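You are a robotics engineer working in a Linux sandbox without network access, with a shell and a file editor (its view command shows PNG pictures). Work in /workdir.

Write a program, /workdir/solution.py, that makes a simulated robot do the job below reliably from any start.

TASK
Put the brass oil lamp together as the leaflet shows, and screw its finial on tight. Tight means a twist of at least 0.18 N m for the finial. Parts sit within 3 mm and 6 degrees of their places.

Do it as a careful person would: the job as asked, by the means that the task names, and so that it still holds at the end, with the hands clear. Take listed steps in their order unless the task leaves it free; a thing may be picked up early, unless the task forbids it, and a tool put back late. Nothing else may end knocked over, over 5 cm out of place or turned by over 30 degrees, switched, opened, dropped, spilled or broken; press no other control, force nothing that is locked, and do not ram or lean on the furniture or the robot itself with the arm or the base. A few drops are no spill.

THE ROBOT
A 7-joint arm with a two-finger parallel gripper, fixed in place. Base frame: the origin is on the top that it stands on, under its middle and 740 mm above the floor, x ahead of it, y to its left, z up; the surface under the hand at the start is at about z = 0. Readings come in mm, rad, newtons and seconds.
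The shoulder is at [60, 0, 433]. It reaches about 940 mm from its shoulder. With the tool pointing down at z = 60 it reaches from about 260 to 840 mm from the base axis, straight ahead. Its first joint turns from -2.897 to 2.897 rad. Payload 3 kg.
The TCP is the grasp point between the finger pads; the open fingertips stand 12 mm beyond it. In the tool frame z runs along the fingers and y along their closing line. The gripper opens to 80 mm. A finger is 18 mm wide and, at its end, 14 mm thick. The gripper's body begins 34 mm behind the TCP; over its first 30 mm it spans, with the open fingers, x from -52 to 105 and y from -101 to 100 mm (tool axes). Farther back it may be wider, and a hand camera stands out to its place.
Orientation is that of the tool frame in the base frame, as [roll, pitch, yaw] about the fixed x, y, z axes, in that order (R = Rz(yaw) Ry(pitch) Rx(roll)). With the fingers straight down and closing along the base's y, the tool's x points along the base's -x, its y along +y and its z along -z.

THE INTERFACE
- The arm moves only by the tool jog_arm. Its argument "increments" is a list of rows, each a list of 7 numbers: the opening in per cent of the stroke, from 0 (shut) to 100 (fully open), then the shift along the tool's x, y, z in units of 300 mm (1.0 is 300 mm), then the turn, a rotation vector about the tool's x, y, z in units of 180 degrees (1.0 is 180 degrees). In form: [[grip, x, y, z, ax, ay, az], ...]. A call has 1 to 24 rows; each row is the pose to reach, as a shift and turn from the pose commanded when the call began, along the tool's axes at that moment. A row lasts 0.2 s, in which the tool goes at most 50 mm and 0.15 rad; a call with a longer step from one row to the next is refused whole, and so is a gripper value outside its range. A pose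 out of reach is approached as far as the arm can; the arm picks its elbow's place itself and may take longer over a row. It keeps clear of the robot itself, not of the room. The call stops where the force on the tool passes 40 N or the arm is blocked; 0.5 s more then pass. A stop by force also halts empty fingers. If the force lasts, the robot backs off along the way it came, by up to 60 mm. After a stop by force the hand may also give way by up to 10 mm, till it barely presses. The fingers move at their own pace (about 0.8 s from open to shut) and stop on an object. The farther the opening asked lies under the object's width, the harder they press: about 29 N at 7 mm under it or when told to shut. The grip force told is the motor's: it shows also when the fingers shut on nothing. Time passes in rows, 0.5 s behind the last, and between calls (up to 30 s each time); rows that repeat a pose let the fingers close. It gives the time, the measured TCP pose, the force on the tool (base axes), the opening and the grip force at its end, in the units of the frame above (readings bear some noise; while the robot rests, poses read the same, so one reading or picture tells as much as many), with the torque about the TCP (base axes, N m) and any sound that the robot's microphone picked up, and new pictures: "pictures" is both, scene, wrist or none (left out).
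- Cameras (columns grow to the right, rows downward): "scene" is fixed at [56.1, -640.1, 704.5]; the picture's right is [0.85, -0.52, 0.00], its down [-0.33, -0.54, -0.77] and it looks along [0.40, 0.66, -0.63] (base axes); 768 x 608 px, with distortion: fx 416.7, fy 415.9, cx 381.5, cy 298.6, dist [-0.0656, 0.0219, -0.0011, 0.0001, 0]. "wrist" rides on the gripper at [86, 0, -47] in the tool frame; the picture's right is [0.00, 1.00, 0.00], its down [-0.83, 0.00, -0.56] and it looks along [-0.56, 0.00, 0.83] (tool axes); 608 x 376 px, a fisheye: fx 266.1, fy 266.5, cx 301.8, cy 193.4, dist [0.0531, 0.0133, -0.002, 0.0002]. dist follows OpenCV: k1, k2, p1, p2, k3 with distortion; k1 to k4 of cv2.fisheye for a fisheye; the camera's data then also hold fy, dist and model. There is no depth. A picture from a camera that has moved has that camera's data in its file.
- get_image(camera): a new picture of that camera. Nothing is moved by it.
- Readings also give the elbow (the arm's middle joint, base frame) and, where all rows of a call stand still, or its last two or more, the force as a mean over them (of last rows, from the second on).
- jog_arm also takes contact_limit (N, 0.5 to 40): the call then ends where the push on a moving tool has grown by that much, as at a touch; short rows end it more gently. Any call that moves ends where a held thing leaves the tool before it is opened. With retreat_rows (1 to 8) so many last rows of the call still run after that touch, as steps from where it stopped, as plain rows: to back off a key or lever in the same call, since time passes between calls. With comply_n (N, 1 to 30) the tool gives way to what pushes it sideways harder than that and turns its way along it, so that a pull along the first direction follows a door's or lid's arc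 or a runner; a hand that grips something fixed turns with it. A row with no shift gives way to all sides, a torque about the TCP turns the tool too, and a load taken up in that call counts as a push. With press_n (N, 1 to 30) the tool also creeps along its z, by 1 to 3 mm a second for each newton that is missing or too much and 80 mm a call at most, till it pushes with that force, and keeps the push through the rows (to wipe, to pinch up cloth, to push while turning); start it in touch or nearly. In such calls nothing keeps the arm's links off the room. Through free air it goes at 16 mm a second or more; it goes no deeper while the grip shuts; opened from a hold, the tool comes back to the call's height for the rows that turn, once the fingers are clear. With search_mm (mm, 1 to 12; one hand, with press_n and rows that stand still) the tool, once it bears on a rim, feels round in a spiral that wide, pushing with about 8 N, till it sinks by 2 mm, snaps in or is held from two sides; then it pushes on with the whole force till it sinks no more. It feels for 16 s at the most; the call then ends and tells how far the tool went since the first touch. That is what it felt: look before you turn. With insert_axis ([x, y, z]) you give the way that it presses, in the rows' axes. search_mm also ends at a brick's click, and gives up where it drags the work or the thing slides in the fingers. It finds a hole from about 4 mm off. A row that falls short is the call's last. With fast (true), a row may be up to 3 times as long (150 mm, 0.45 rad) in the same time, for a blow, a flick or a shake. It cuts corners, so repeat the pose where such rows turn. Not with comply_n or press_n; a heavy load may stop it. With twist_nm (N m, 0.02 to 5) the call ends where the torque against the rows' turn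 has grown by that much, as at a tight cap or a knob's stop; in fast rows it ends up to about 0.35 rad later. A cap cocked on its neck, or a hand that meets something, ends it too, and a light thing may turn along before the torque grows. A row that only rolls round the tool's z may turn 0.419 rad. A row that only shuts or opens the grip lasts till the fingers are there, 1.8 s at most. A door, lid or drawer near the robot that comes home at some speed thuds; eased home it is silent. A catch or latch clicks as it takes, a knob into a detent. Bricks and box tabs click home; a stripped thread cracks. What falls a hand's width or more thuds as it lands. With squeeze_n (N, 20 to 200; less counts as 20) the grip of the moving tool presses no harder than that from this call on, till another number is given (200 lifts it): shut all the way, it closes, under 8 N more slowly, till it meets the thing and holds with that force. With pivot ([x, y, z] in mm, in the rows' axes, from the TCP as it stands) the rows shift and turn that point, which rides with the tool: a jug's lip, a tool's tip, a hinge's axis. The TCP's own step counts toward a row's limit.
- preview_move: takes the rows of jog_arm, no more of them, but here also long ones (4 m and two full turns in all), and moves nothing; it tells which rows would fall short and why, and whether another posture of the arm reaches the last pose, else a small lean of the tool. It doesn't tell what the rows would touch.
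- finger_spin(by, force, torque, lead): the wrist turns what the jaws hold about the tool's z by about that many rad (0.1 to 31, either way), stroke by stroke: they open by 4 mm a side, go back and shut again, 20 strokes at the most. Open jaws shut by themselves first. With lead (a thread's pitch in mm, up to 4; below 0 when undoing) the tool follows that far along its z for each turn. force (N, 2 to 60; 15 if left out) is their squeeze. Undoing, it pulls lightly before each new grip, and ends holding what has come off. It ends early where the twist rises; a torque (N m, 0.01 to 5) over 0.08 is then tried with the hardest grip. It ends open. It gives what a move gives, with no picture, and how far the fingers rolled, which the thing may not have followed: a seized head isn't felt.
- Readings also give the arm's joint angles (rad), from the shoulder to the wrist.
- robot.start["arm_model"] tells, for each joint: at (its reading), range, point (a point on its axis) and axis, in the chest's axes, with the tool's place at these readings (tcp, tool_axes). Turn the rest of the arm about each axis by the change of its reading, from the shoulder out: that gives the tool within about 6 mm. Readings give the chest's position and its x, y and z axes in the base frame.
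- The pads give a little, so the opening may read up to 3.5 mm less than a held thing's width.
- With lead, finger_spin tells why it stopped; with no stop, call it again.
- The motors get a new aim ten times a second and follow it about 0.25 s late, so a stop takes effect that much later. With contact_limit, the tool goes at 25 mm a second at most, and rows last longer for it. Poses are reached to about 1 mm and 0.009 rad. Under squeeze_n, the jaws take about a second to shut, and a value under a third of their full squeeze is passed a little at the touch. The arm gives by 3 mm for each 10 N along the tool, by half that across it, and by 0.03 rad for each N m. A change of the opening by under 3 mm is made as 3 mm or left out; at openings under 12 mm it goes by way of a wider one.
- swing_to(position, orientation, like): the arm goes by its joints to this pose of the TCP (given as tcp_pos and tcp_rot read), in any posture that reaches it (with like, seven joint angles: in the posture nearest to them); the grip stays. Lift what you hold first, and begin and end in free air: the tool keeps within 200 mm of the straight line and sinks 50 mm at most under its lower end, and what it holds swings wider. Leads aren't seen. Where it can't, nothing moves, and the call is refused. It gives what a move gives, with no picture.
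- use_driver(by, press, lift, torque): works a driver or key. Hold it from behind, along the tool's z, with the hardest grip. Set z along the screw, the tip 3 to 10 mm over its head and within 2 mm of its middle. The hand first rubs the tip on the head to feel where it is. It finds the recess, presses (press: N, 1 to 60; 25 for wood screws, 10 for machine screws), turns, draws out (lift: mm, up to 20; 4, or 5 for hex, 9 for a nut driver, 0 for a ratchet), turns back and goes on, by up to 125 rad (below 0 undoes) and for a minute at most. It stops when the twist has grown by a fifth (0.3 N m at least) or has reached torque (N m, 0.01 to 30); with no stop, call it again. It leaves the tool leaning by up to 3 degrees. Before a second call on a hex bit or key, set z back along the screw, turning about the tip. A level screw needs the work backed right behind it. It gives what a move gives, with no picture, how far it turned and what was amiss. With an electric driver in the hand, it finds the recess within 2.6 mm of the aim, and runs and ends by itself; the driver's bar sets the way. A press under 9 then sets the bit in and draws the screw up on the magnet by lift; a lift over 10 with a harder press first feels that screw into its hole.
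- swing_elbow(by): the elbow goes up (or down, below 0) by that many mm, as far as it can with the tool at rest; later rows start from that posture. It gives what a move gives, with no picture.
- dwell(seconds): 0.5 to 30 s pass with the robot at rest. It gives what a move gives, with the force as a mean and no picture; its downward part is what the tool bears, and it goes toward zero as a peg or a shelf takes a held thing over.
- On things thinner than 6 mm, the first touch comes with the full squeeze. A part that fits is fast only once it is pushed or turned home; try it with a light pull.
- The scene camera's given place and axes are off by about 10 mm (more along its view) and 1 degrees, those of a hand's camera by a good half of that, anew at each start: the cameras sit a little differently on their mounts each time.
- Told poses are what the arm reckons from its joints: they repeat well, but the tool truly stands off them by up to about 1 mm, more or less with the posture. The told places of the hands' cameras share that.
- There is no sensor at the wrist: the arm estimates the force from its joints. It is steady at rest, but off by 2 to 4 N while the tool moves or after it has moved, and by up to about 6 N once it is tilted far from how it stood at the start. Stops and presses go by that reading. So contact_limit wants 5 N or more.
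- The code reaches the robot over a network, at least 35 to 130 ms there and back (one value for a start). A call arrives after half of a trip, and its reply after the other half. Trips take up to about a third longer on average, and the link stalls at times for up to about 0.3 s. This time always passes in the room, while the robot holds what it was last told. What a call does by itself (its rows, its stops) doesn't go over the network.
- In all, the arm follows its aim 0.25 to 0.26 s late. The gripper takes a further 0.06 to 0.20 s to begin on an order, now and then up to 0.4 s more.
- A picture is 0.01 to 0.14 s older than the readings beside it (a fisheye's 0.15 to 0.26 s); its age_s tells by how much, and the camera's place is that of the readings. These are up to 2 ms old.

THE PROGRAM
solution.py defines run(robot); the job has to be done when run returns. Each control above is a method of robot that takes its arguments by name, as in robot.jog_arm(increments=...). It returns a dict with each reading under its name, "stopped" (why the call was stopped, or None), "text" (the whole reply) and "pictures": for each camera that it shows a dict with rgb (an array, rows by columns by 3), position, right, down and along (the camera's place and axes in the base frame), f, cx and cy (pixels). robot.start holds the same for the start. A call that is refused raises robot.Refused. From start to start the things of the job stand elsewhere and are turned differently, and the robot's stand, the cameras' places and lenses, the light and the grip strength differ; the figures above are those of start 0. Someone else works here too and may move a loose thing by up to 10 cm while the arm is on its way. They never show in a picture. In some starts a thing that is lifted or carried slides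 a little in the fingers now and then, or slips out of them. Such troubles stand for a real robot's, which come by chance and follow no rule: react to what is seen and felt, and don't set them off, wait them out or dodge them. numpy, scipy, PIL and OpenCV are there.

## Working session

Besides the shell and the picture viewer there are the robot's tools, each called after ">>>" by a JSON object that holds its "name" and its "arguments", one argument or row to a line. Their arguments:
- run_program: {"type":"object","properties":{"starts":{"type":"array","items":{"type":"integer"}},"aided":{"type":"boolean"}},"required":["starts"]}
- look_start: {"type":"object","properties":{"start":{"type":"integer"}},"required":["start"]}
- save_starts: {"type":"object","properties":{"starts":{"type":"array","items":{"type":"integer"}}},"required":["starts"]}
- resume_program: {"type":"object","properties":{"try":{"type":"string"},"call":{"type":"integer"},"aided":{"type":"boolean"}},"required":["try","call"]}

Start 0 reads:
time: 0.0
tcp_pos: [301.4, 344.3, 260.0]
tcp_rot: [-3.14, 0.0, 3.14]
contact_force: [0.0, 0.0, 0.0]
moment: [0.0, 0.0, 0.0]
finger_gap: 80.1
finger_force: 0.1
joint angles: [0.901, -0.059, 0.061, 2.658, 0.005, 0.543, 0.956]
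elbow: [96.1, 53.2, 753.0]
chest position: [-0.1, -0.1, 433.1]
chest axes: [[1.0, 0.0, 0.0], [0.0, 1.0, 0.0], [0.0, 0.0, 1.0]]
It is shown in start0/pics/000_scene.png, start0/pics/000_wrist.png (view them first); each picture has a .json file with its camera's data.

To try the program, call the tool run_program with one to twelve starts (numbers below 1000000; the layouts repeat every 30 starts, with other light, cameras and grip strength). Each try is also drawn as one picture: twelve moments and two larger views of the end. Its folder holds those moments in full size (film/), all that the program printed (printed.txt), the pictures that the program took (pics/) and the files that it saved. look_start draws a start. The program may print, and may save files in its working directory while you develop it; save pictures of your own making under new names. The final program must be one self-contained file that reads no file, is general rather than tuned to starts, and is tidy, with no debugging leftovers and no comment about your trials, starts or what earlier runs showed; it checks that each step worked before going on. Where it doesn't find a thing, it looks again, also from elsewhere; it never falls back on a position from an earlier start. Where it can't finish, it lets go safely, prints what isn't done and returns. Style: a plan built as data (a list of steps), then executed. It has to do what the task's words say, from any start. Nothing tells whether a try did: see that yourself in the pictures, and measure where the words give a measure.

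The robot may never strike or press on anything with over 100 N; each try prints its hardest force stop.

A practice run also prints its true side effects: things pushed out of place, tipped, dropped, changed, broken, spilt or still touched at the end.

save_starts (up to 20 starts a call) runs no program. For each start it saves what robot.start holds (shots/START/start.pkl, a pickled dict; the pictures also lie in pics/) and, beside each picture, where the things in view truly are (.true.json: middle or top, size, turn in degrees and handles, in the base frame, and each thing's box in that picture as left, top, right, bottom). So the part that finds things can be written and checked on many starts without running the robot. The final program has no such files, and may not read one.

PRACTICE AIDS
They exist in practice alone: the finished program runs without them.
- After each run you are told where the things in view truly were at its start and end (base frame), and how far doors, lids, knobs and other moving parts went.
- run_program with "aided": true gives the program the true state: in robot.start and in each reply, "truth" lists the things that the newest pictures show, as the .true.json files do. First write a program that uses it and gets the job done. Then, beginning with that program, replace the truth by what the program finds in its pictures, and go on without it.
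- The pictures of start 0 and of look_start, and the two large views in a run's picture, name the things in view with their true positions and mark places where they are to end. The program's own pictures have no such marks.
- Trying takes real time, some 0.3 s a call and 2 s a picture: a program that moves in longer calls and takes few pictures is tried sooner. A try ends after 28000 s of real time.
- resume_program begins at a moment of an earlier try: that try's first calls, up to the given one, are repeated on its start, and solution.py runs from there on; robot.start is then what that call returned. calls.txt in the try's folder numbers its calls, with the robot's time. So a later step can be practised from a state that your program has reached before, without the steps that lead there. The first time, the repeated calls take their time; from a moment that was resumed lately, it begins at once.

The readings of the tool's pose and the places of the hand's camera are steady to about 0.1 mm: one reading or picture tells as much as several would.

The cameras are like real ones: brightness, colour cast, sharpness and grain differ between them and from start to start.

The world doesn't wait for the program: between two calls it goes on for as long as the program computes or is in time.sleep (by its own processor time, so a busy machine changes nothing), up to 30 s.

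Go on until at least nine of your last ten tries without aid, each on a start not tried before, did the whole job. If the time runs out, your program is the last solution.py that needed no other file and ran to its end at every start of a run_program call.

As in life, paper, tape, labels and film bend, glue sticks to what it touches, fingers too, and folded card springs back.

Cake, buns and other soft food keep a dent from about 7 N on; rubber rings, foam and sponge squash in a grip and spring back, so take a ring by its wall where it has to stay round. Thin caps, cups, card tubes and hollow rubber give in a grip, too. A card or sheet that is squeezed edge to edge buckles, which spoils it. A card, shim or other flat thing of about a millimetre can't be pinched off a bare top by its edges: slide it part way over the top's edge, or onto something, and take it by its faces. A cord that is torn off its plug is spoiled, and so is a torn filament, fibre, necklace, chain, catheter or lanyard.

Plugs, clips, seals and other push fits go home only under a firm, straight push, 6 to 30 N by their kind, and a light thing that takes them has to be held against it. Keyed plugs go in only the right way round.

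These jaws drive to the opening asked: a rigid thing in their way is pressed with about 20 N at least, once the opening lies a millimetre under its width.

```bash
cd /workdir; ls -laR . | head -50; cat start0/pics/*.json; nproc; free -g; python3 -c "import cv2, scipy, numpy; print(cv2.__version__, scipy.__version__, numpy.__version__)"; pip list 2>/dev/null
```

```text
.:
total 16
drwxr-xr-x  4 agent agent 4096 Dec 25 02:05 .
drwxr-xr-x 22 root  root  4096 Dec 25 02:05 ..
drwxr-xr-x  2 agent agent 4096 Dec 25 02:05 pics
drwxr-xr-x  3 agent agent 4096 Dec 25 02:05 start0

./pics:
total 8
drwxr-xr-x 2 agent agent 4096 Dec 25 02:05 .
drwxr-xr-x 4 agent agent 4096 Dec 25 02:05 ..

./start0:
total 12
drwxr-xr-x 3 agent agent 4096 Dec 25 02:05 .
drwxr-xr-x 4 agent agent 4096 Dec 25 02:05 ..
drwxr-xr-x 2 agent agent 4096 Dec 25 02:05 pics

./start0/pics:
total 1000
drwxr-xr-x 2 agent agent   4096 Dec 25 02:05 .
drwxr-xr-x 3 agent agent   4096 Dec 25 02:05 ..
-rw-r--r-- 1 agent agent    273 Jan  1  1970 000_scene.json
-rw-r--r-- 1 agent agent 679761 Jan  1  1970 000_scene.png
-rw-r--r-- 1 agent agent    267 Jan  1  1970 000_wrist.json
-rw-r--r-- 1 agent agent 323928 Jan  1  1970 000_wrist.png
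{"position": [56.1, -640.1, 704.5], "right": [0.853, -0.5219, 0.0], "down": [-0.3308, -0.5406, -0.7735], "along": [0.4037, 0.6598, -0.6338], "f": 416.7, "cx": 381.5, "cy": 298.6, "fy": 415.9, "dist": [-0.0656, 0.0219, -0.0011, 0.0001, 0], "model": "radial", "age_s": 0.096}{"position": [215.1, 345.2, 307.5], "right": [0.0013, 1.0, -0.002], "down": [0.8264, 0.0001, 0.5632], "along": [0.5632, -0.0023, -0.8263], "f": 266.1, "cx": 301.8, "cy": 193.4, "fy": 266.5, "dist": [0.0531, 0.0133, -0.002, 0.0002], "model": "fisheye", "age_s": 0.194}2
               total        used        free      shared  buff/cache   available
Mem:               3           0           3           0           0           3
Swap:              0           0           0
4.12.0 1.16.1 2.3.5
```

View /workdir/start0/pics/000_scene.png

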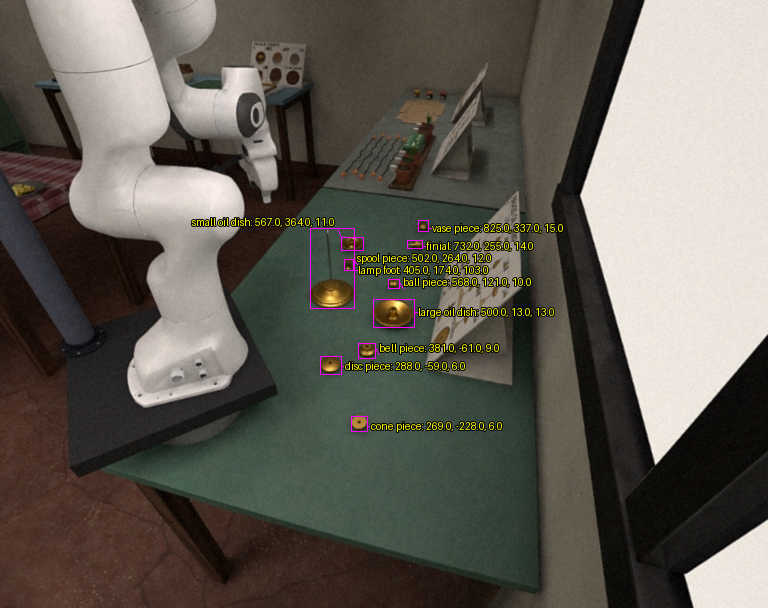

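View /workdir/start0/pics/000_wrist.png

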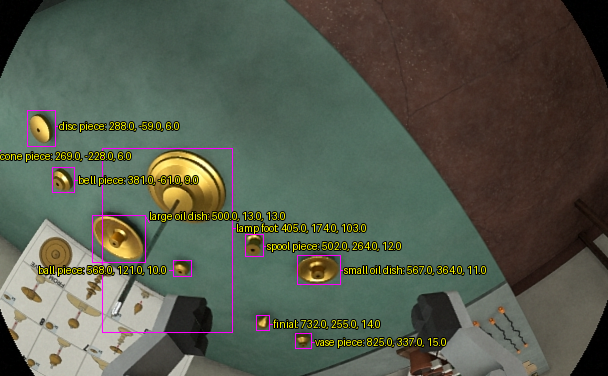

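>>> {"name": "save_starts", "arguments": {
  "starts": [0,1,2,3,4,5,6,7,8,9,10,11,12,13,14,15,16,17,18,19]
}}

```text
shots/0: start.pkl, pics/000_scene.true.json, pics/000_wrist.true.json
shots/1: start.pkl, pics/000_scene.true.json, pics/000_wrist.true.json
shots/2: start.pkl, pics/000_scene.true.json, pics/000_wrist.true.json
shots/3: start.pkl, pics/000_scene.true.json, pics/000_wrist.true.json
shots/4: start.pkl, pics/000_scene.true.json, pics/000_wrist.true.json
shots/5: start.pkl, pics/000_scene.true.json, pics/000_wrist.true.json
shots/6: start.pkl, pics/000_scene.true.json, pics/000_wrist.true.json
shots/7: start.pkl, pics/000_scene.true.json, pics/000_wrist.true.json
shots/8: start.pkl, pics/000_scene.true.json, pics/000_wrist.true.json
shots/9: start.pkl, pics/000_scene.true.json, pics/000_wrist.true.json
shots/10: start.pkl, pics/000_scene.true.json, pics/000_wrist.true.json
shots/11: start.pkl, pics/000_scene.true.json, pics/000_wrist.true.json
shots/12: start.pkl, pics/000_scene.true.json, pics/000_wrist.true.json
shots/13: start.pkl, pics/000_scene.true.json, pics/000_wrist.true.json
shots/14: start.pkl, pics/000_scene.true.json, pics/000_wrist.true.json
shots/15: start.pkl, pics/000_scene.true.json, pics/000_wrist.true.json
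shots/16: start.pkl, pics/000_scene.true.json, pics/000_wrist.true.json
shots/17: start.pkl, pics/000_scene.true.json, pics/000_wrist.true.json
shots/18: start.pkl, pics/000_scene.true.json, pics/000_wrist.true.json
shots/19: start.pkl, pics/000_scene.true.json, pics/000_wrist.true.json
```

>>> {"name": "look_start", "arguments": {
  "start": 1
}}

```text
time: 0.0
tcp_pos: [270.3, 374.9, 353.2]
tcp_rot: [3.14, -0.004, 3.14]
contact_force: [0.0, 0.0, 0.0]
moment: [0.0, 0.0, 0.0]
finger_gap: 80.1
finger_force: 0.1
joint angles: [1.031, -0.244, 0.028, 2.56, 0.016, 0.826, 1.049]
elbow: [60.0, 3.9, 759.8]
chest position: [0.0, 0.1, 433.0]
chest axes: [[1.0, -0.0002, 0.0], [0.0002, 1.0, 0.0], [0.0, 0.0, 1.0]]
pictures: runs/002_start1/pics/000_scene.png, runs/002_start1/pics/000_wrist.png
```

```bash
cd /workdir; ls shots/0 shots/0/pics runs/*/ ; cat shots/0/pics/000_scene.true.json; echo; python3 -c "
import pickle
d=pickle.load(open('shots/0/start.pkl','rb'))
for k,v in d.items():
    if k!='pictures': print(k,':',v)
for k,v in d['pictures'].items():
    print(k,{a:(b if a!='rgb' else b.shape) for a,b in v.items()})
"
```

```text
runs/002_start1/:
pics

shots/0:
pics
start.pkl

shots/0/pics:
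000_scene.json
000_scene.png
000_scene.true.json
000_wrist.json
000_wrist.png
000_wrist.true.json
{"time_s": 0.0, "things": [{"name": "lamp foot", "centre": [405.0, 174.0, 103.0], "size": [120.0, 120.0, 207.0], "yaw": 129.0, "tilt": 0, "foot_top_z": [0.0, 207.0], "box": [310, 228, 354, 308]}, {"name": "bell piece", "centre": [381.0, -61.0, 9.0], "size": [40.0, 40.0, 18.0], "yaw": -131.0, "tilt": 0, "foot_top_z": [0.0, 18.0], "box": [358, 343, 375, 358]}, {"name": "vase piece", "centre": [825.0, 337.0, 15.0], "size": [36.0, 36.0, 30.0], "yaw": -138.0, "tilt": 0, "foot_top_z": [0.0, 30.0], "box": [418, 220, 428, 231]}, {"name": "disc piece", "centre": [288.0, -59.0, 6.0], "size": [46.0, 46.0, 12.0], "yaw": -145.0, "tilt": 0, "foot_top_z": [0.0, 12.0], "box": [320, 356, 341, 374]}, {"name": "spool piece", "centre": [502.0, 264.0, 12.0], "size": [24.0, 24.0, 24.0], "yaw": -3.0, "tilt": 0, "foot_top_z": [0.0, 24.0], "box": [344, 259, 353, 270]}, {"name": "large oil dish", "centre": [500.0, 13.0, 13.0], "size": [104.0, 104.0, 26.0], "yaw": -8.0, "tilt": 0, "foot_top_z": [0.0, 26.0], "box": [373, 299, 414, 327]}, {"name": "ball piece", "centre": [568.0, 121.0, 10.0], "size": [30.0, 30.0, 20.0], "yaw": 75.0, "tilt": 0, "foot_top_z": [0.0, 20.0], "box": [388, 279, 399, 288]}, {"name": "small oil dish", "centre": [567.0, 364.0, 11.0], "size": [72.0, 72.0, 22.0], "yaw": 63.0, "tilt": 0, "foot_top_z": [0.0, 22.0], "box": [341, 237, 363, 250]}, {"name": "cone piece", "centre": [269.0, -228.0, 6.0], "size": [30.0, 30.0, 12.0], "yaw": -83.0, "tilt": 0, "foot_top_z": [0.0, 12.0], "box": [351, 416, 367, 431]}, {"name": "finial", "centre": [732.0, 255.0, 14.0], "size": [27.0, 27.0, 44.0], "yaw": 158.0, "tilt": 90, "foot_top_z": [0.0, 27.0], "box": [407, 240, 422, 248]}]}
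stopped : None
text : time: 0.0
tcp_pos: [301.4, 344.3, 260.0]
tcp_rot: [-3.14, 0.0, 3.14]
contact_force: [0.0, 0.0, 0.0]
moment: [0.0, 0.0, 0.0]
finger_gap: 80.1
finger_force: 0.1
joint angles: [0.901, -0.059, 0.061, 2.658, 0.005, 0.543, 0.956]
elbow: [96.1, 53.2, 753.0]
chest position: [-0.1, -0.1, 433.1]
chest axes: [[1.0, 0.0, 0.0], [0.0, 1.0, 0.0], [0.0, 0.0, 1.0]]
time : 0.0
tcp_pos : [301.4, 344.3, 260.0]
tcp_rot : [-3.14, 0.0, 3.14]
contact_force : [0.0, 0.0, 0.0]
moment : [0.0, 0.0, 0.0]
finger_gap : 80.1
finger_force : 0.1
joint angles : [0.901, -0.059, 0.061, 2.658, 0.005, 0.543, 0.956]
elbow : [96.1, 53.2, 753.0]
chest position : [-0.1, -0.1, 433.1]
chest axes : [[1.0, 0.0, 0.0], [0.0, 1.0, 0.0], [0.0, 0.0, 1.0]]
arm_model : {'at': [0.90007, -0.05864, 0.06074, 2.65761, 0.00611, 0.54332, 0.95661], 'range': [[-2.86234, 2.86234], [-1.72788, 1.72788], [-2.86234, 2.86234], [0.10472, 3.03687], [-2.86234, 2.86234], [-0.57596, 3.12414], [-3.64774, 2.07694]], 'point': [[60.0, 0.0, 0.0], [60.0, 0.0, 0.0], [48.5, -14.5, 315.5], [95.7, 53.0, 320.3], [250.6, 272.8, 34.1], [250.6, 272.8, 34.1], [301.4, 344.6, -73.0]], 'axis': [[0.0, 0.0, 1.0], [-0.7834, 0.6215, 0.0], [-0.0364, -0.0459, 0.9983], [-0.8196, 0.5729, -0.0036], [0.2983, 0.4215, -0.8564], [-0.8166, 0.5772, -0.0004], [-0.0001, -0.0009, -1.0]], 'slides': [False, False, False, False, False, False, False], 'tcp': [301.3, 344.5, -173.0], 'tool_axes': [[-1.0, 0.0011, 0.0001], [0.0011, 1.0, -0.0009], [-0.0001, -0.0009, -1.0]]}
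scene {'position': array([  56.1, -640.1,  704.5]), 'right': array([ 0.853 , -0.5219,  0.    ]), 'down': array([-0.3308, -0.5406, -0.7735]), 'along': array([ 0.4037,  0.6598, -0.6338]), 'f': 416.7, 'cx': 381.5, 'cy': 298.6, 'fy': 415.9, 'dist': array([-0.0656,  0.0219, -0.0011,  0.0001,  0.    ]), 'model': 'radial', 'age_s': 0.096, 'rgb': (608, 768, 3)}
wrist {'position': array([215.1, 345.2, 307.5]), 'right': array([ 0.0013,  1.    , -0.002 ]), 'down': array([8.264e-01, 1.000e-04, 5.632e-01]), 'along': array([ 0.5632, -0.0023, -0.8263]), 'f': 266.1, 'cx': 301.8, 'cy': 193.4, 'fy': 266.5, 'dist': array([ 0.0531,  0.0133, -0.002 ,  0.0002]), 'model': 'fisheye', 'age_s': 0.194, 'rgb': (376, 608, 3)}
```

View /workdir/runs/002_start1/pics/000_scene.png

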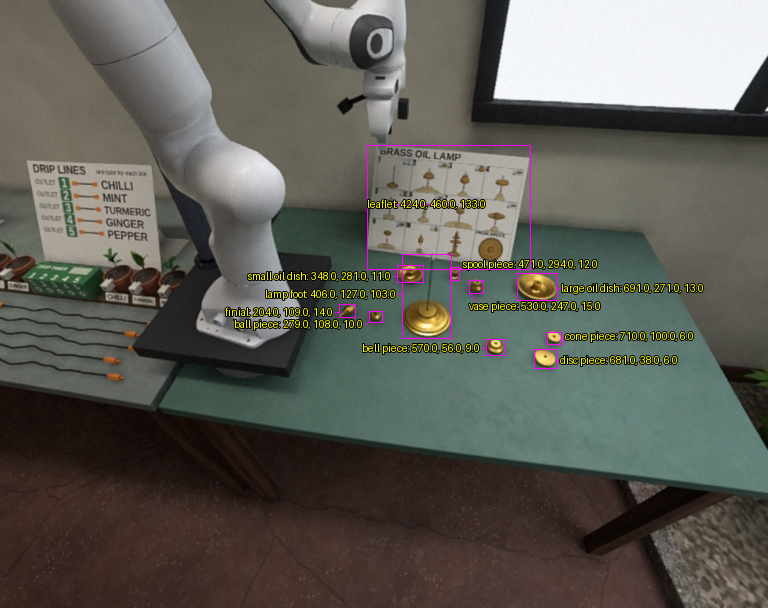

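View /workdir/runs/002_start1/pics/000_wrist.png

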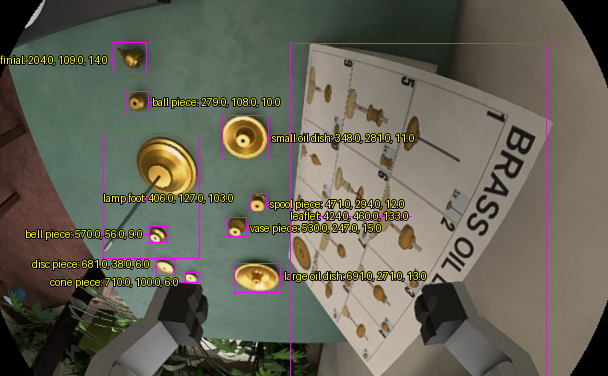

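>>> {"name": "save_starts", "arguments": {
  "starts": [20,21,22,23,24,25,26,27,28,29,30,31,32,33,34,35,36,37,38,39]
}}

```text
shots/20: start.pkl, pics/000_scene.true.json, pics/000_wrist.true.json
shots/21: start.pkl, pics/000_scene.true.json, pics/000_wrist.true.json
shots/22: start.pkl, pics/000_scene.true.json, pics/000_wrist.true.json
shots/23: start.pkl, pics/000_scene.true.json, pics/000_wrist.true.json
shots/24: start.pkl, pics/000_scene.true.json, pics/000_wrist.true.json
shots/25: start.pkl, pics/000_scene.true.json, pics/000_wrist.true.json
shots/26: start.pkl, pics/000_scene.true.json, pics/000_wrist.true.json
shots/27: start.pkl, pics/000_scene.true.json, pics/000_wrist.true.json
shots/28: start.pkl, pics/000_scene.true.json, pics/000_wrist.true.json
shots/29: start.pkl, pics/000_scene.true.json, pics/000_wrist.true.json
shots/30: start.pkl, pics/000_scene.true.json, pics/000_wrist.true.json
shots/31: start.pkl, pics/000_scene.true.json, pics/000_wrist.true.json
shots/32: start.pkl, pics/000_scene.true.json, pics/000_wrist.true.json
shots/33: start.pkl, pics/000_scene.true.json, pics/000_wrist.true.json
shots/34: start.pkl, pics/000_scene.true.json, pics/000_wrist.true.json
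shots/35: start.pkl, pics/000_scene.true.json, pics/000_wrist.true.json
shots/36: start.pkl, pics/000_scene.true.json, pics/000_wrist.true.json
shots/37: start.pkl, pics/000_scene.true.json, pics/000_wrist.true.json
shots/38: start.pkl, pics/000_scene.true.json, pics/000_wrist.true.json
shots/39: start.pkl, pics/000_scene.true.json, pics/000_wrist.true.json
```

```bash
cd /workdir; python3 -c "
import pickle,json,numpy as np
for s in range(40):
    d=pickle.load(open(f'shots/{s}/start.pkl','rb'))
    T={}
    for c in ('scene','wrist'):
        for t in json.load(open(f'shots/{s}/pics/000_{c}.true.json'))['things']: T[t['name']]=t
    print(s,d['tcp_pos'],d['tcp_rot'],d['pictures']['scene']['position'], d['pictures']['scene']['along'],d['pictures']['scene']['f'],d['pictures']['wrist']['f'])
    for n in sorted(T):
        t=T[n]; print('    ',n,t['centre'],t['size'],t['yaw'],t['tilt'],t['foot_top_z'],{k:v for k,v in t.items() if k not in ('name','centre','size','yaw','tilt','foot_top_z','box')})
" > all_truth.txt; head -120 all_truth.txt
```

```text
0 [301.4, 344.3, 260.0] [-3.14, 0.0, 3.14] [  56.1 -640.1  704.5] [ 0.4037  0.6598 -0.6338] 416.7 266.1
     ball piece [568.0, 121.0, 10.0] [30.0, 30.0, 20.0] 75.0 0 [0.0, 20.0] {}
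     bell piece [381.0, -61.0, 9.0] [40.0, 40.0, 18.0] -131.0 0 [0.0, 18.0] {}
     cone piece [269.0, -228.0, 6.0] [30.0, 30.0, 12.0] -83.0 0 [0.0, 12.0] {}
     disc piece [288.0, -59.0, 6.0] [46.0, 46.0, 12.0] -145.0 0 [0.0, 12.0] {}
     finial [732.0, 255.0, 14.0] [27.0, 27.0, 44.0] 158.0 90 [0.0, 27.0] {}
     lamp foot [405.0, 174.0, 103.0] [120.0, 120.0, 207.0] 129.0 0 [0.0, 207.0] {}
     large oil dish [500.0, 13.0, 13.0] [104.0, 104.0, 26.0] -8.0 0 [0.0, 26.0] {}
     small oil dish [567.0, 364.0, 11.0] [72.0, 72.0, 22.0] 63.0 0 [0.0, 22.0] {}
     spool piece [502.0, 264.0, 12.0] [24.0, 24.0, 24.0] -3.0 0 [0.0, 24.0] {}
     vase piece [825.0, 337.0, 15.0] [36.0, 36.0, 30.0] -138.0 0 [0.0, 30.0] {}
1 [270.3, 374.9, 353.2] [3.14, -0.004, 3.14] [ 398.6 -489.6  702.6] [-0.0975  0.6874 -0.7197] 369.8 266.1
     ball piece [279.0, 108.0, 10.0] [30.0, 30.0, 20.0] 99.0 0 [0.0, 20.0] {}
     bell piece [570.0, 56.0, 9.0] [40.0, 40.0, 18.0] 18.0 0 [0.0, 18.0] {}
     cone piece [710.0, 100.0, 6.0] [30.0, 30.0, 12.0] 33.0 0 [0.0, 12.0] {}
     disc piece [681.0, 38.0, 6.0] [46.0, 46.0, 12.0] 0.0 0 [0.0, 12.0] {}
     finial [204.0, 109.0, 14.0] [27.0, 27.0, 44.0] -128.0 90 [0.0, 27.0] {}
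     lamp foot [406.0, 127.0, 103.0] [120.0, 120.0, 207.0] 25.0 0 [0.0, 207.0] {}
     large oil dish [691.0, 271.0, 13.0] [104.0, 104.0, 26.0] -6.0 0 [0.0, 26.0] {}
     leaflet [424.0, 460.0, 133.0] [420.0, 193.0, 265.0] -5.0 0 [0.0, 265.0] {}
     small oil dish [348.0, 281.0, 11.0] [72.0, 72.0, 22.0] 170.0 0 [0.0, 22.0] {}
     spool piece [471.0, 294.0, 12.0] [24.0, 24.0, 24.0] 114.0 0 [0.0, 24.0] {}
     vase piece [530.0, 247.0, 15.0] [36.0, 36.0, 30.0] 139.0 0 [0.0, 30.0] {}
2 [545.8, 124.6, 263.5] [-3.14, 0.0, 3.14] [401.9 495.1 699.9] [ 0.1287 -0.3235 -0.9374] 407.9 266.1
     ball piece [184.0, 298.0, 10.0] [30.0, 30.0, 20.0] 163.0 0 [0.0, 20.0] {}
     bell piece [170.0, 165.0, 9.0] [40.0, 40.0, 18.0] -98.0 0 [0.0, 18.0] {}
     cone piece [226.0, -114.0, 6.0] [30.0, 30.0, 12.0] -125.0 0 [0.0, 12.0] {}
     disc piece [188.0, 37.0, 6.0] [46.0, 46.0, 12.0] -53.0 0 [0.0, 12.0] {}
     finial [253.0, 331.0, 14.0] [27.0, 27.0, 44.0] 14.0 90 [0.0, 27.0] {}
     lamp foot [295.0, 228.0, 103.0] [120.0, 120.0, 207.0] -8.0 0 [0.0, 207.0] {}
     large oil dish [345.0, 18.0, 13.0] [104.0, 104.0, 26.0] 33.0 0 [0.0, 26.0] {}
     leaflet [535.0, 333.0, 133.0] [420.0, 193.0, 265.0] -94.0 0 [0.0, 265.0] {}
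     small oil dish [100.0, 261.0, 11.0] [72.0, 72.0, 22.0] -88.0 0 [0.0, 22.0] {}
     spool piece [177.0, 461.0, 12.0] [24.0, 24.0, 24.0] 18.0 0 [0.0, 24.0] {}
     vase piece [303.0, 551.0, 15.0] [36.0, 36.0, 30.0] -122.0 0 [0.0, 30.0] {}
3 [-262.2, -454.8, 331.6] [-3.141, 0.0, -3.142] [ 219.  -642.6  700.9] [-0.0683  0.4898 -0.8692] 303.4 266.1
     ball piece [74.0, -429.0, 10.0] [30.0, 30.0, 20.0] -169.0 0 [0.0, 20.0] {}
     bell piece [-98.0, -320.0, 9.0] [40.0, 40.0, 18.0] 135.0 0 [0.0, 18.0] {}
     cone piece [51.0, -497.0, 6.0] [30.0, 30.0, 12.0] -22.0 0 [0.0, 12.0] {}
     disc piece [33.0, -365.0, 6.0] [46.0, 46.0, 12.0] -52.0 0 [0.0, 12.0] {}
     finial [320.0, -320.0, 14.0] [27.0, 27.0, 44.0] 58.0 90 [0.0, 27.0] {}
     lamp foot [143.0, -283.0, 103.0] [120.0, 120.0, 207.0] 101.0 0 [0.0, 207.0] {}
     large oil dish [-263.0, -113.0, 13.0] [104.0, 104.0, 26.0] 51.0 0 [0.0, 26.0] {}
     leaflet [-215.0, -501.0, 133.0] [420.0, 193.0, 265.0] 136.0 0 [0.0, 265.0] {}
     small oil dish [363.0, -675.0, 11.0] [72.0, 72.0, 22.0] -140.0 0 [0.0, 22.0] {}
     spool piece [7.0, -421.0, 12.0] [24.0, 24.0, 24.0] -135.0 0 [0.0, 24.0] {}
     vase piece [187.0, -529.0, 15.0] [36.0, 36.0, 30.0] -94.0 0 [0.0, 30.0] {}
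4 [263.7, -484.2, 289.0] [3.142, 0.0, -3.141] [224.  639.  704.5] [ 0.2644 -0.729  -0.6314] 336.9 266.1
     ball piece [355.0, -100.0, 10.0] [30.0, 30.0, 20.0] 93.0 0 [0.0, 20.0] {}
     bell piece [174.0, -225.0, 9.0] [40.0, 40.0, 18.0] 175.0 0 [0.0, 18.0] {}
     cone piece [206.0, -281.0, 6.0] [30.0, 30.0, 12.0] -3.0 0 [0.0, 12.0] {}
     disc piece [242.0, -399.0, 6.0] [46.0, 46.0, 12.0] -29.0 0 [0.0, 12.0] {}
     finial [613.0, -357.0, 14.0] [27.0, 27.0, 44.0] 130.0 90 [0.0, 27.0] {}
     lamp foot [413.0, -227.0, 103.0] [120.0, 120.0, 207.0] -98.0 0 [0.0, 207.0] {}
     large oil dish [40.0, -265.0, 13.0] [104.0, 104.0, 26.0] 13.0 0 [0.0, 26.0] {}
     leaflet [304.0, -549.0, 133.0] [420.0, 193.0, 265.0] -179.0 0 [0.0, 265.0] {}
     small oil dish [256.0, -167.0, 11.0] [72.0, 72.0, 22.0] 104.0 0 [0.0, 22.0] {}
     spool piece [546.0, -114.0, 12.0] [24.0, 24.0, 24.0] 132.0 0 [0.0, 24.0] {}
     vase piece [660.0, -119.0, 15.0] [36.0, 36.0, 30.0] -131.0 0 [0.0, 30.0] {}
5 [498.7, -243.4, 285.7] [3.141, 0.0, 3.141] [  56.8 -496.6  701. ] [ 0.4567  0.2259 -0.8604] 369.1 266.1
     ball piece [285.0, 171.0, 10.0] [30.0, 30.0, 20.0] -40.0 0 [0.0, 20.0] {}
     bell piece [674.0, 97.0, 9.0] [40.0, 40.0, 18.0] 16.0 0 [0.0, 18.0] {}
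     cone piece [815.0, 159.0, 6.0] [30.0, 30.0, 12.0] 121.0 0 [0.0, 12.0] {}
     disc piece [537.0, 168.0, 6.0] [46.0, 46.0, 12.0] -14.0 0 [0.0, 12.0] {}
     finial [346.0, 29.0, 14.0] [27.0, 27.0, 44.0] 13.0 90 [0.0, 27.0] {}
     lamp foot [411.0, 189.0, 103.0] [120.0, 120.0, 207.0] 158.0 0 [0.0, 207.0] {}
     large oil dish [651.0, 228.0, 13.0] [104.0, 104.0, 26.0] 91.0 0 [0.0, 26.0] {}
     small oil dish [164.0, 267.0, 11.0] [72.0, 72.0, 22.0] 91.0 0 [0.0, 22.0] {}
     spool piece [253.0, 227.0, 12.0] [24.0, 24.0, 24.0] -27.0 0 [0.0, 24.0] {}
     vase piece [523.0, 16.0, 15.0] [36.0, 36.0, 30.0] -3.0 0 [0.0, 30.0] {}
6 [481.2, 36.4, 327.2] [3.142, -0.002, 3.142] [224.8 489.2 544.6] [ 0.3175 -0.7159 -0.6218] 346.8 266.1
     ball piece [602.0, 70.0, 10.0] [30.0, 30.0, 20.0] 50.0 0 [0.0, 20.0] {}
     bell piece [340.0, 5.0, 9.0] [40.0, 40.0, 18.0] -141.0 0 [0.0, 18.0] {}
     cone piece [217.0, -303.0, 6.0] [30.0, 30.0, 12.0] 62.0 0 [0.0, 12.0] {}
     disc piece [243.0, -1.0, 6.0] [46.0, 46.0, 12.0] 2.0 0 [0.0, 12.0] {}
     finial [676.0, 73.0, 14.0] [27.0, 27.0, 44.0] 49.0 90 [0.0, 27.0] {}
     lamp foot [448.0, -29.0, 103.0] [120.0, 120.0, 207.0] 43.0 0 [0.0, 207.0] {}
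     large oil dish [286.0, -187.0, 13.0] [104.0, 104.0, 26.0] -137.0 0 [0.0, 26.0] {}
     leaflet [654.0, -156.0, 133.0] [420.0, 193.0, 265.0] -133.0 0 [0.0, 265.0] {}
     small oil dish [356.0, 157.0, 11.0] [72.0, 72.0, 22.0] 149.0 0 [0.0, 22.0] {}
     spool piece [371.0, -108.0, 12.0] [24.0, 24.0, 24.0] 53.0 0 [0.0, 24.0] {}
     vase piece [519.0, 110.0, 15.0] [36.0, 36.0, 30.0] 100.0 0 [0.0, 30.0] {}
7 [466.2, 134.3, 255.9] [3.142, 0.0, 3.142] [  58.9 -496.4  702.3] [ 0.5851  0.2375 -0.7754] 383.0 266.1
     ball piece [675.0, 25.0, 10.0] [30.0, 30.0, 20.0] -129.0 0 [0.0, 20.0] {}
     bell piece [291.0, -122.0, 9.0] [40.0, 40.0, 18.0] -144.0 0 [0.0, 18.0] {}
     cone piece [213.0, -387.0, 6.0] [30.0, 30.0, 12.0] -50.0 0 [0.0, 12.0] {}
     disc piece [127.0, -249.0, 6.0] [46.0, 46.0, 12.0] -140.0 0 [0.0, 12.0] {}
     finial [503.0, 209.0, 14.0] [27.0, 27.0, 44.0] 65.0 90 [0.0, 27.0] {}
     lamp foot [393.0, -45.0, 103.0] [120.0, 120.0, 207.0] -160.0 0 [0.0, 207.0] {}
     large oil dish [265.0, -243.0, 13.0] [104.0, 104.0, 26.0] -143.0 0 [0.0, 26.0] {}
     leaflet [556.0, -219.0, 133.0] [420.0, 193.0, 265.0] -136.0 0 [0.0, 265.0] {}
     small oil dish [455.0, 103.0, 11.0] [72.0, 72.0, 22.0] -95.0 0 [0.0, 22.0] {}
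     spool piece [598.0, 41.0, 12.0] [24.0, 24.0, 24.0] 44.0 0 [0.0, 24.0] {}
     vase piece [443.0, 254.0, 15.0] [36.0, 36.0, 30.0] 71.0 0 [0.0, 30.0] {}
8 [461.5, 75.4, 299.0] [-3.142, 0.0, -3.141] [  57.8 -494.7  702.2] [ 0.5181  0.3508 -0.7801] 313.1 266.1
     ball piece [431.0, 354.0, 10.0] [30.0, 30.0, 20.0] -119.0 0 [0.0, 20.0] {}
     bell piece [255.0, 96.0, 9.0] [40.0, 40.0, 18.0] -140.0 0 [0.0, 18.0] {}
     cone piece [469.0, -143.0, 6.0] [30.0, 30.0, 12.0] 4.0 0 [0.0, 12.0] {}
     disc piece [311.0, 155.0, 6.0] [46.0, 46.0, 12.0] -173.0 0 [0.0, 12.0] {}
     finial [738.0, 303.0, 14.0] [27.0, 27.0, 44.0] -114.0 90 [0.0, 27.0] {}
     lamp foot [575.0, 161.0, 103.0] [120.0, 120.0, 207.0] 140.0 0 [0.0, 207.0] {}
     large oil dish [401.0, -21.0, 13.0] [104.0, 104.0, 26.0] -148.0 0 [0.0, 26.0] {}
     leaflet [731.0, -3.0, 133.0] [420.0, 193.0, 265.0] -136.0 0 [0.0, 265.0] {}
     small oil dish [611.0, 312.0, 11.0] [72.0, 72.0, 22.0] 73.0 0 [0.0, 22.0] {}
     spool piece [432.0, 456.0, 12.0] [24.0, 24.0, 24.0] 69.0 0 [0.0, 24.0] {}
     vase piece [469.0, 87.0, 15.0] [36.0, 36.0, 30.0] 122.0 0 [0.0, 30.0] {}
9 [255.0, 370.0, 266.6] [3.141, 0.0, 3.14] [ 59.6 648.6 702.5] [ 0.6378 -0.0929 -0.7646] 315.1 266.1
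     ball piece [229.0, 590.0, 10.0] [30.0, 30.0, 20.0] 114.0 0 [0.0, 20.0] {}
     bell piece [184.0, 135.0, 9.0] [40.0, 40.0, 18.0] -68.0 0 [0.0, 18.0] {}
     cone piece [324.0, 9.0, 6.0] [30.0, 30.0, 12.0] -114.0 0 [0.0, 12.0] {}
     disc piece [131.0, 266.0, 6.0] [46.0, 46.0, 12.0] 28.0 0 [0.0, 12.0] {}
     finial [267.0, 702.0, 14.0] [27.0, 27.0, 44.0] 136.0 90 [0.0, 27.0] {}
     lamp foot [238.0, 399.0, 103.0] [120.0, 120.0, 207.0] -167.0 0 [0.0, 207.0] {}
     large oil dish [326.0, 130.0, 13.0] [104.0, 104.0, 26.0] -94.0 0 [0.0, 26.0] {}
     leaflet [543.0, 263.0, 133.0] [420.0, 193.0, 265.0] -84.0 0 [0.0, 265.0] {}
     small oil dish [173.0, 684.0, 11.0] [72.0, 72.0, 22.0] -61.0 0 [0.0, 22.0] {}
     spool piece [318.0, 552.0, 12.0] [24.0, 24.0, 24.0] 4.0 0 [0.0, 24.0] {}
     vase piece [469.0, 615.0, 15.0] [36.0, 36.0, 30.0] -133.0 0 [0.0, 30.0] {}
10 [345.2, 419.8, 346.8] [-3.141, 0.0, -3.141] [  52.6 -487.6  705.8] [ 0.1766  0.8178 -0.5478] 383.1 266.1
     ball piece [441.0, 385.0, 10.0] [30.0, 30.0, 20.0] 125.0 0 [0.0, 20.0] {}
```

```bash
cd /workdir; mkdir -p tmp; cat > mont.py <<'E'
import sys,cv2,numpy as np
def mont(files,cols,scale,out,labels=None):
    ims=[cv2.imread(f) if isinstance(f,str) else f for f in files]
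    ims=[cv2.resize(i,None,fx=scale,fy=scale,interpolation=cv2.INTER_AREA if scale<1 else cv2.INTER_CUBIC) if scale!=1 else i.copy() for i in ims]
    h=max(i.shape[0] for i in ims);w=max(i.shape[1] for i in ims)
    rows=(len(ims)+cols-1)//cols
    M=np.zeros((rows*h,cols*w,3),np.uint8)
    for k,i in enumerate(ims):
        if labels: cv2.putText(i,str(labels[k]),(3,14),0,0.5,(0,0,255),1,cv2.LINE_AA)
        M[k//cols*h:k//cols*h+i.shape[0],k%cols*w:k%cols*w+i.shape[1]]=i
    cv2.imwrite(out,M)
E
python3 -c "
from mont import *
mont([f'shots/{s}/pics/000_scene.png' for s in range(2,14)],4,0.62,'tmp/a.png',range(2,14))
mont([f'shots/{s}/pics/000_wrist.png' for s in range(2,14)],3,1,'tmp/b.png',range(2,14))
"
```

```text
(no output)
```

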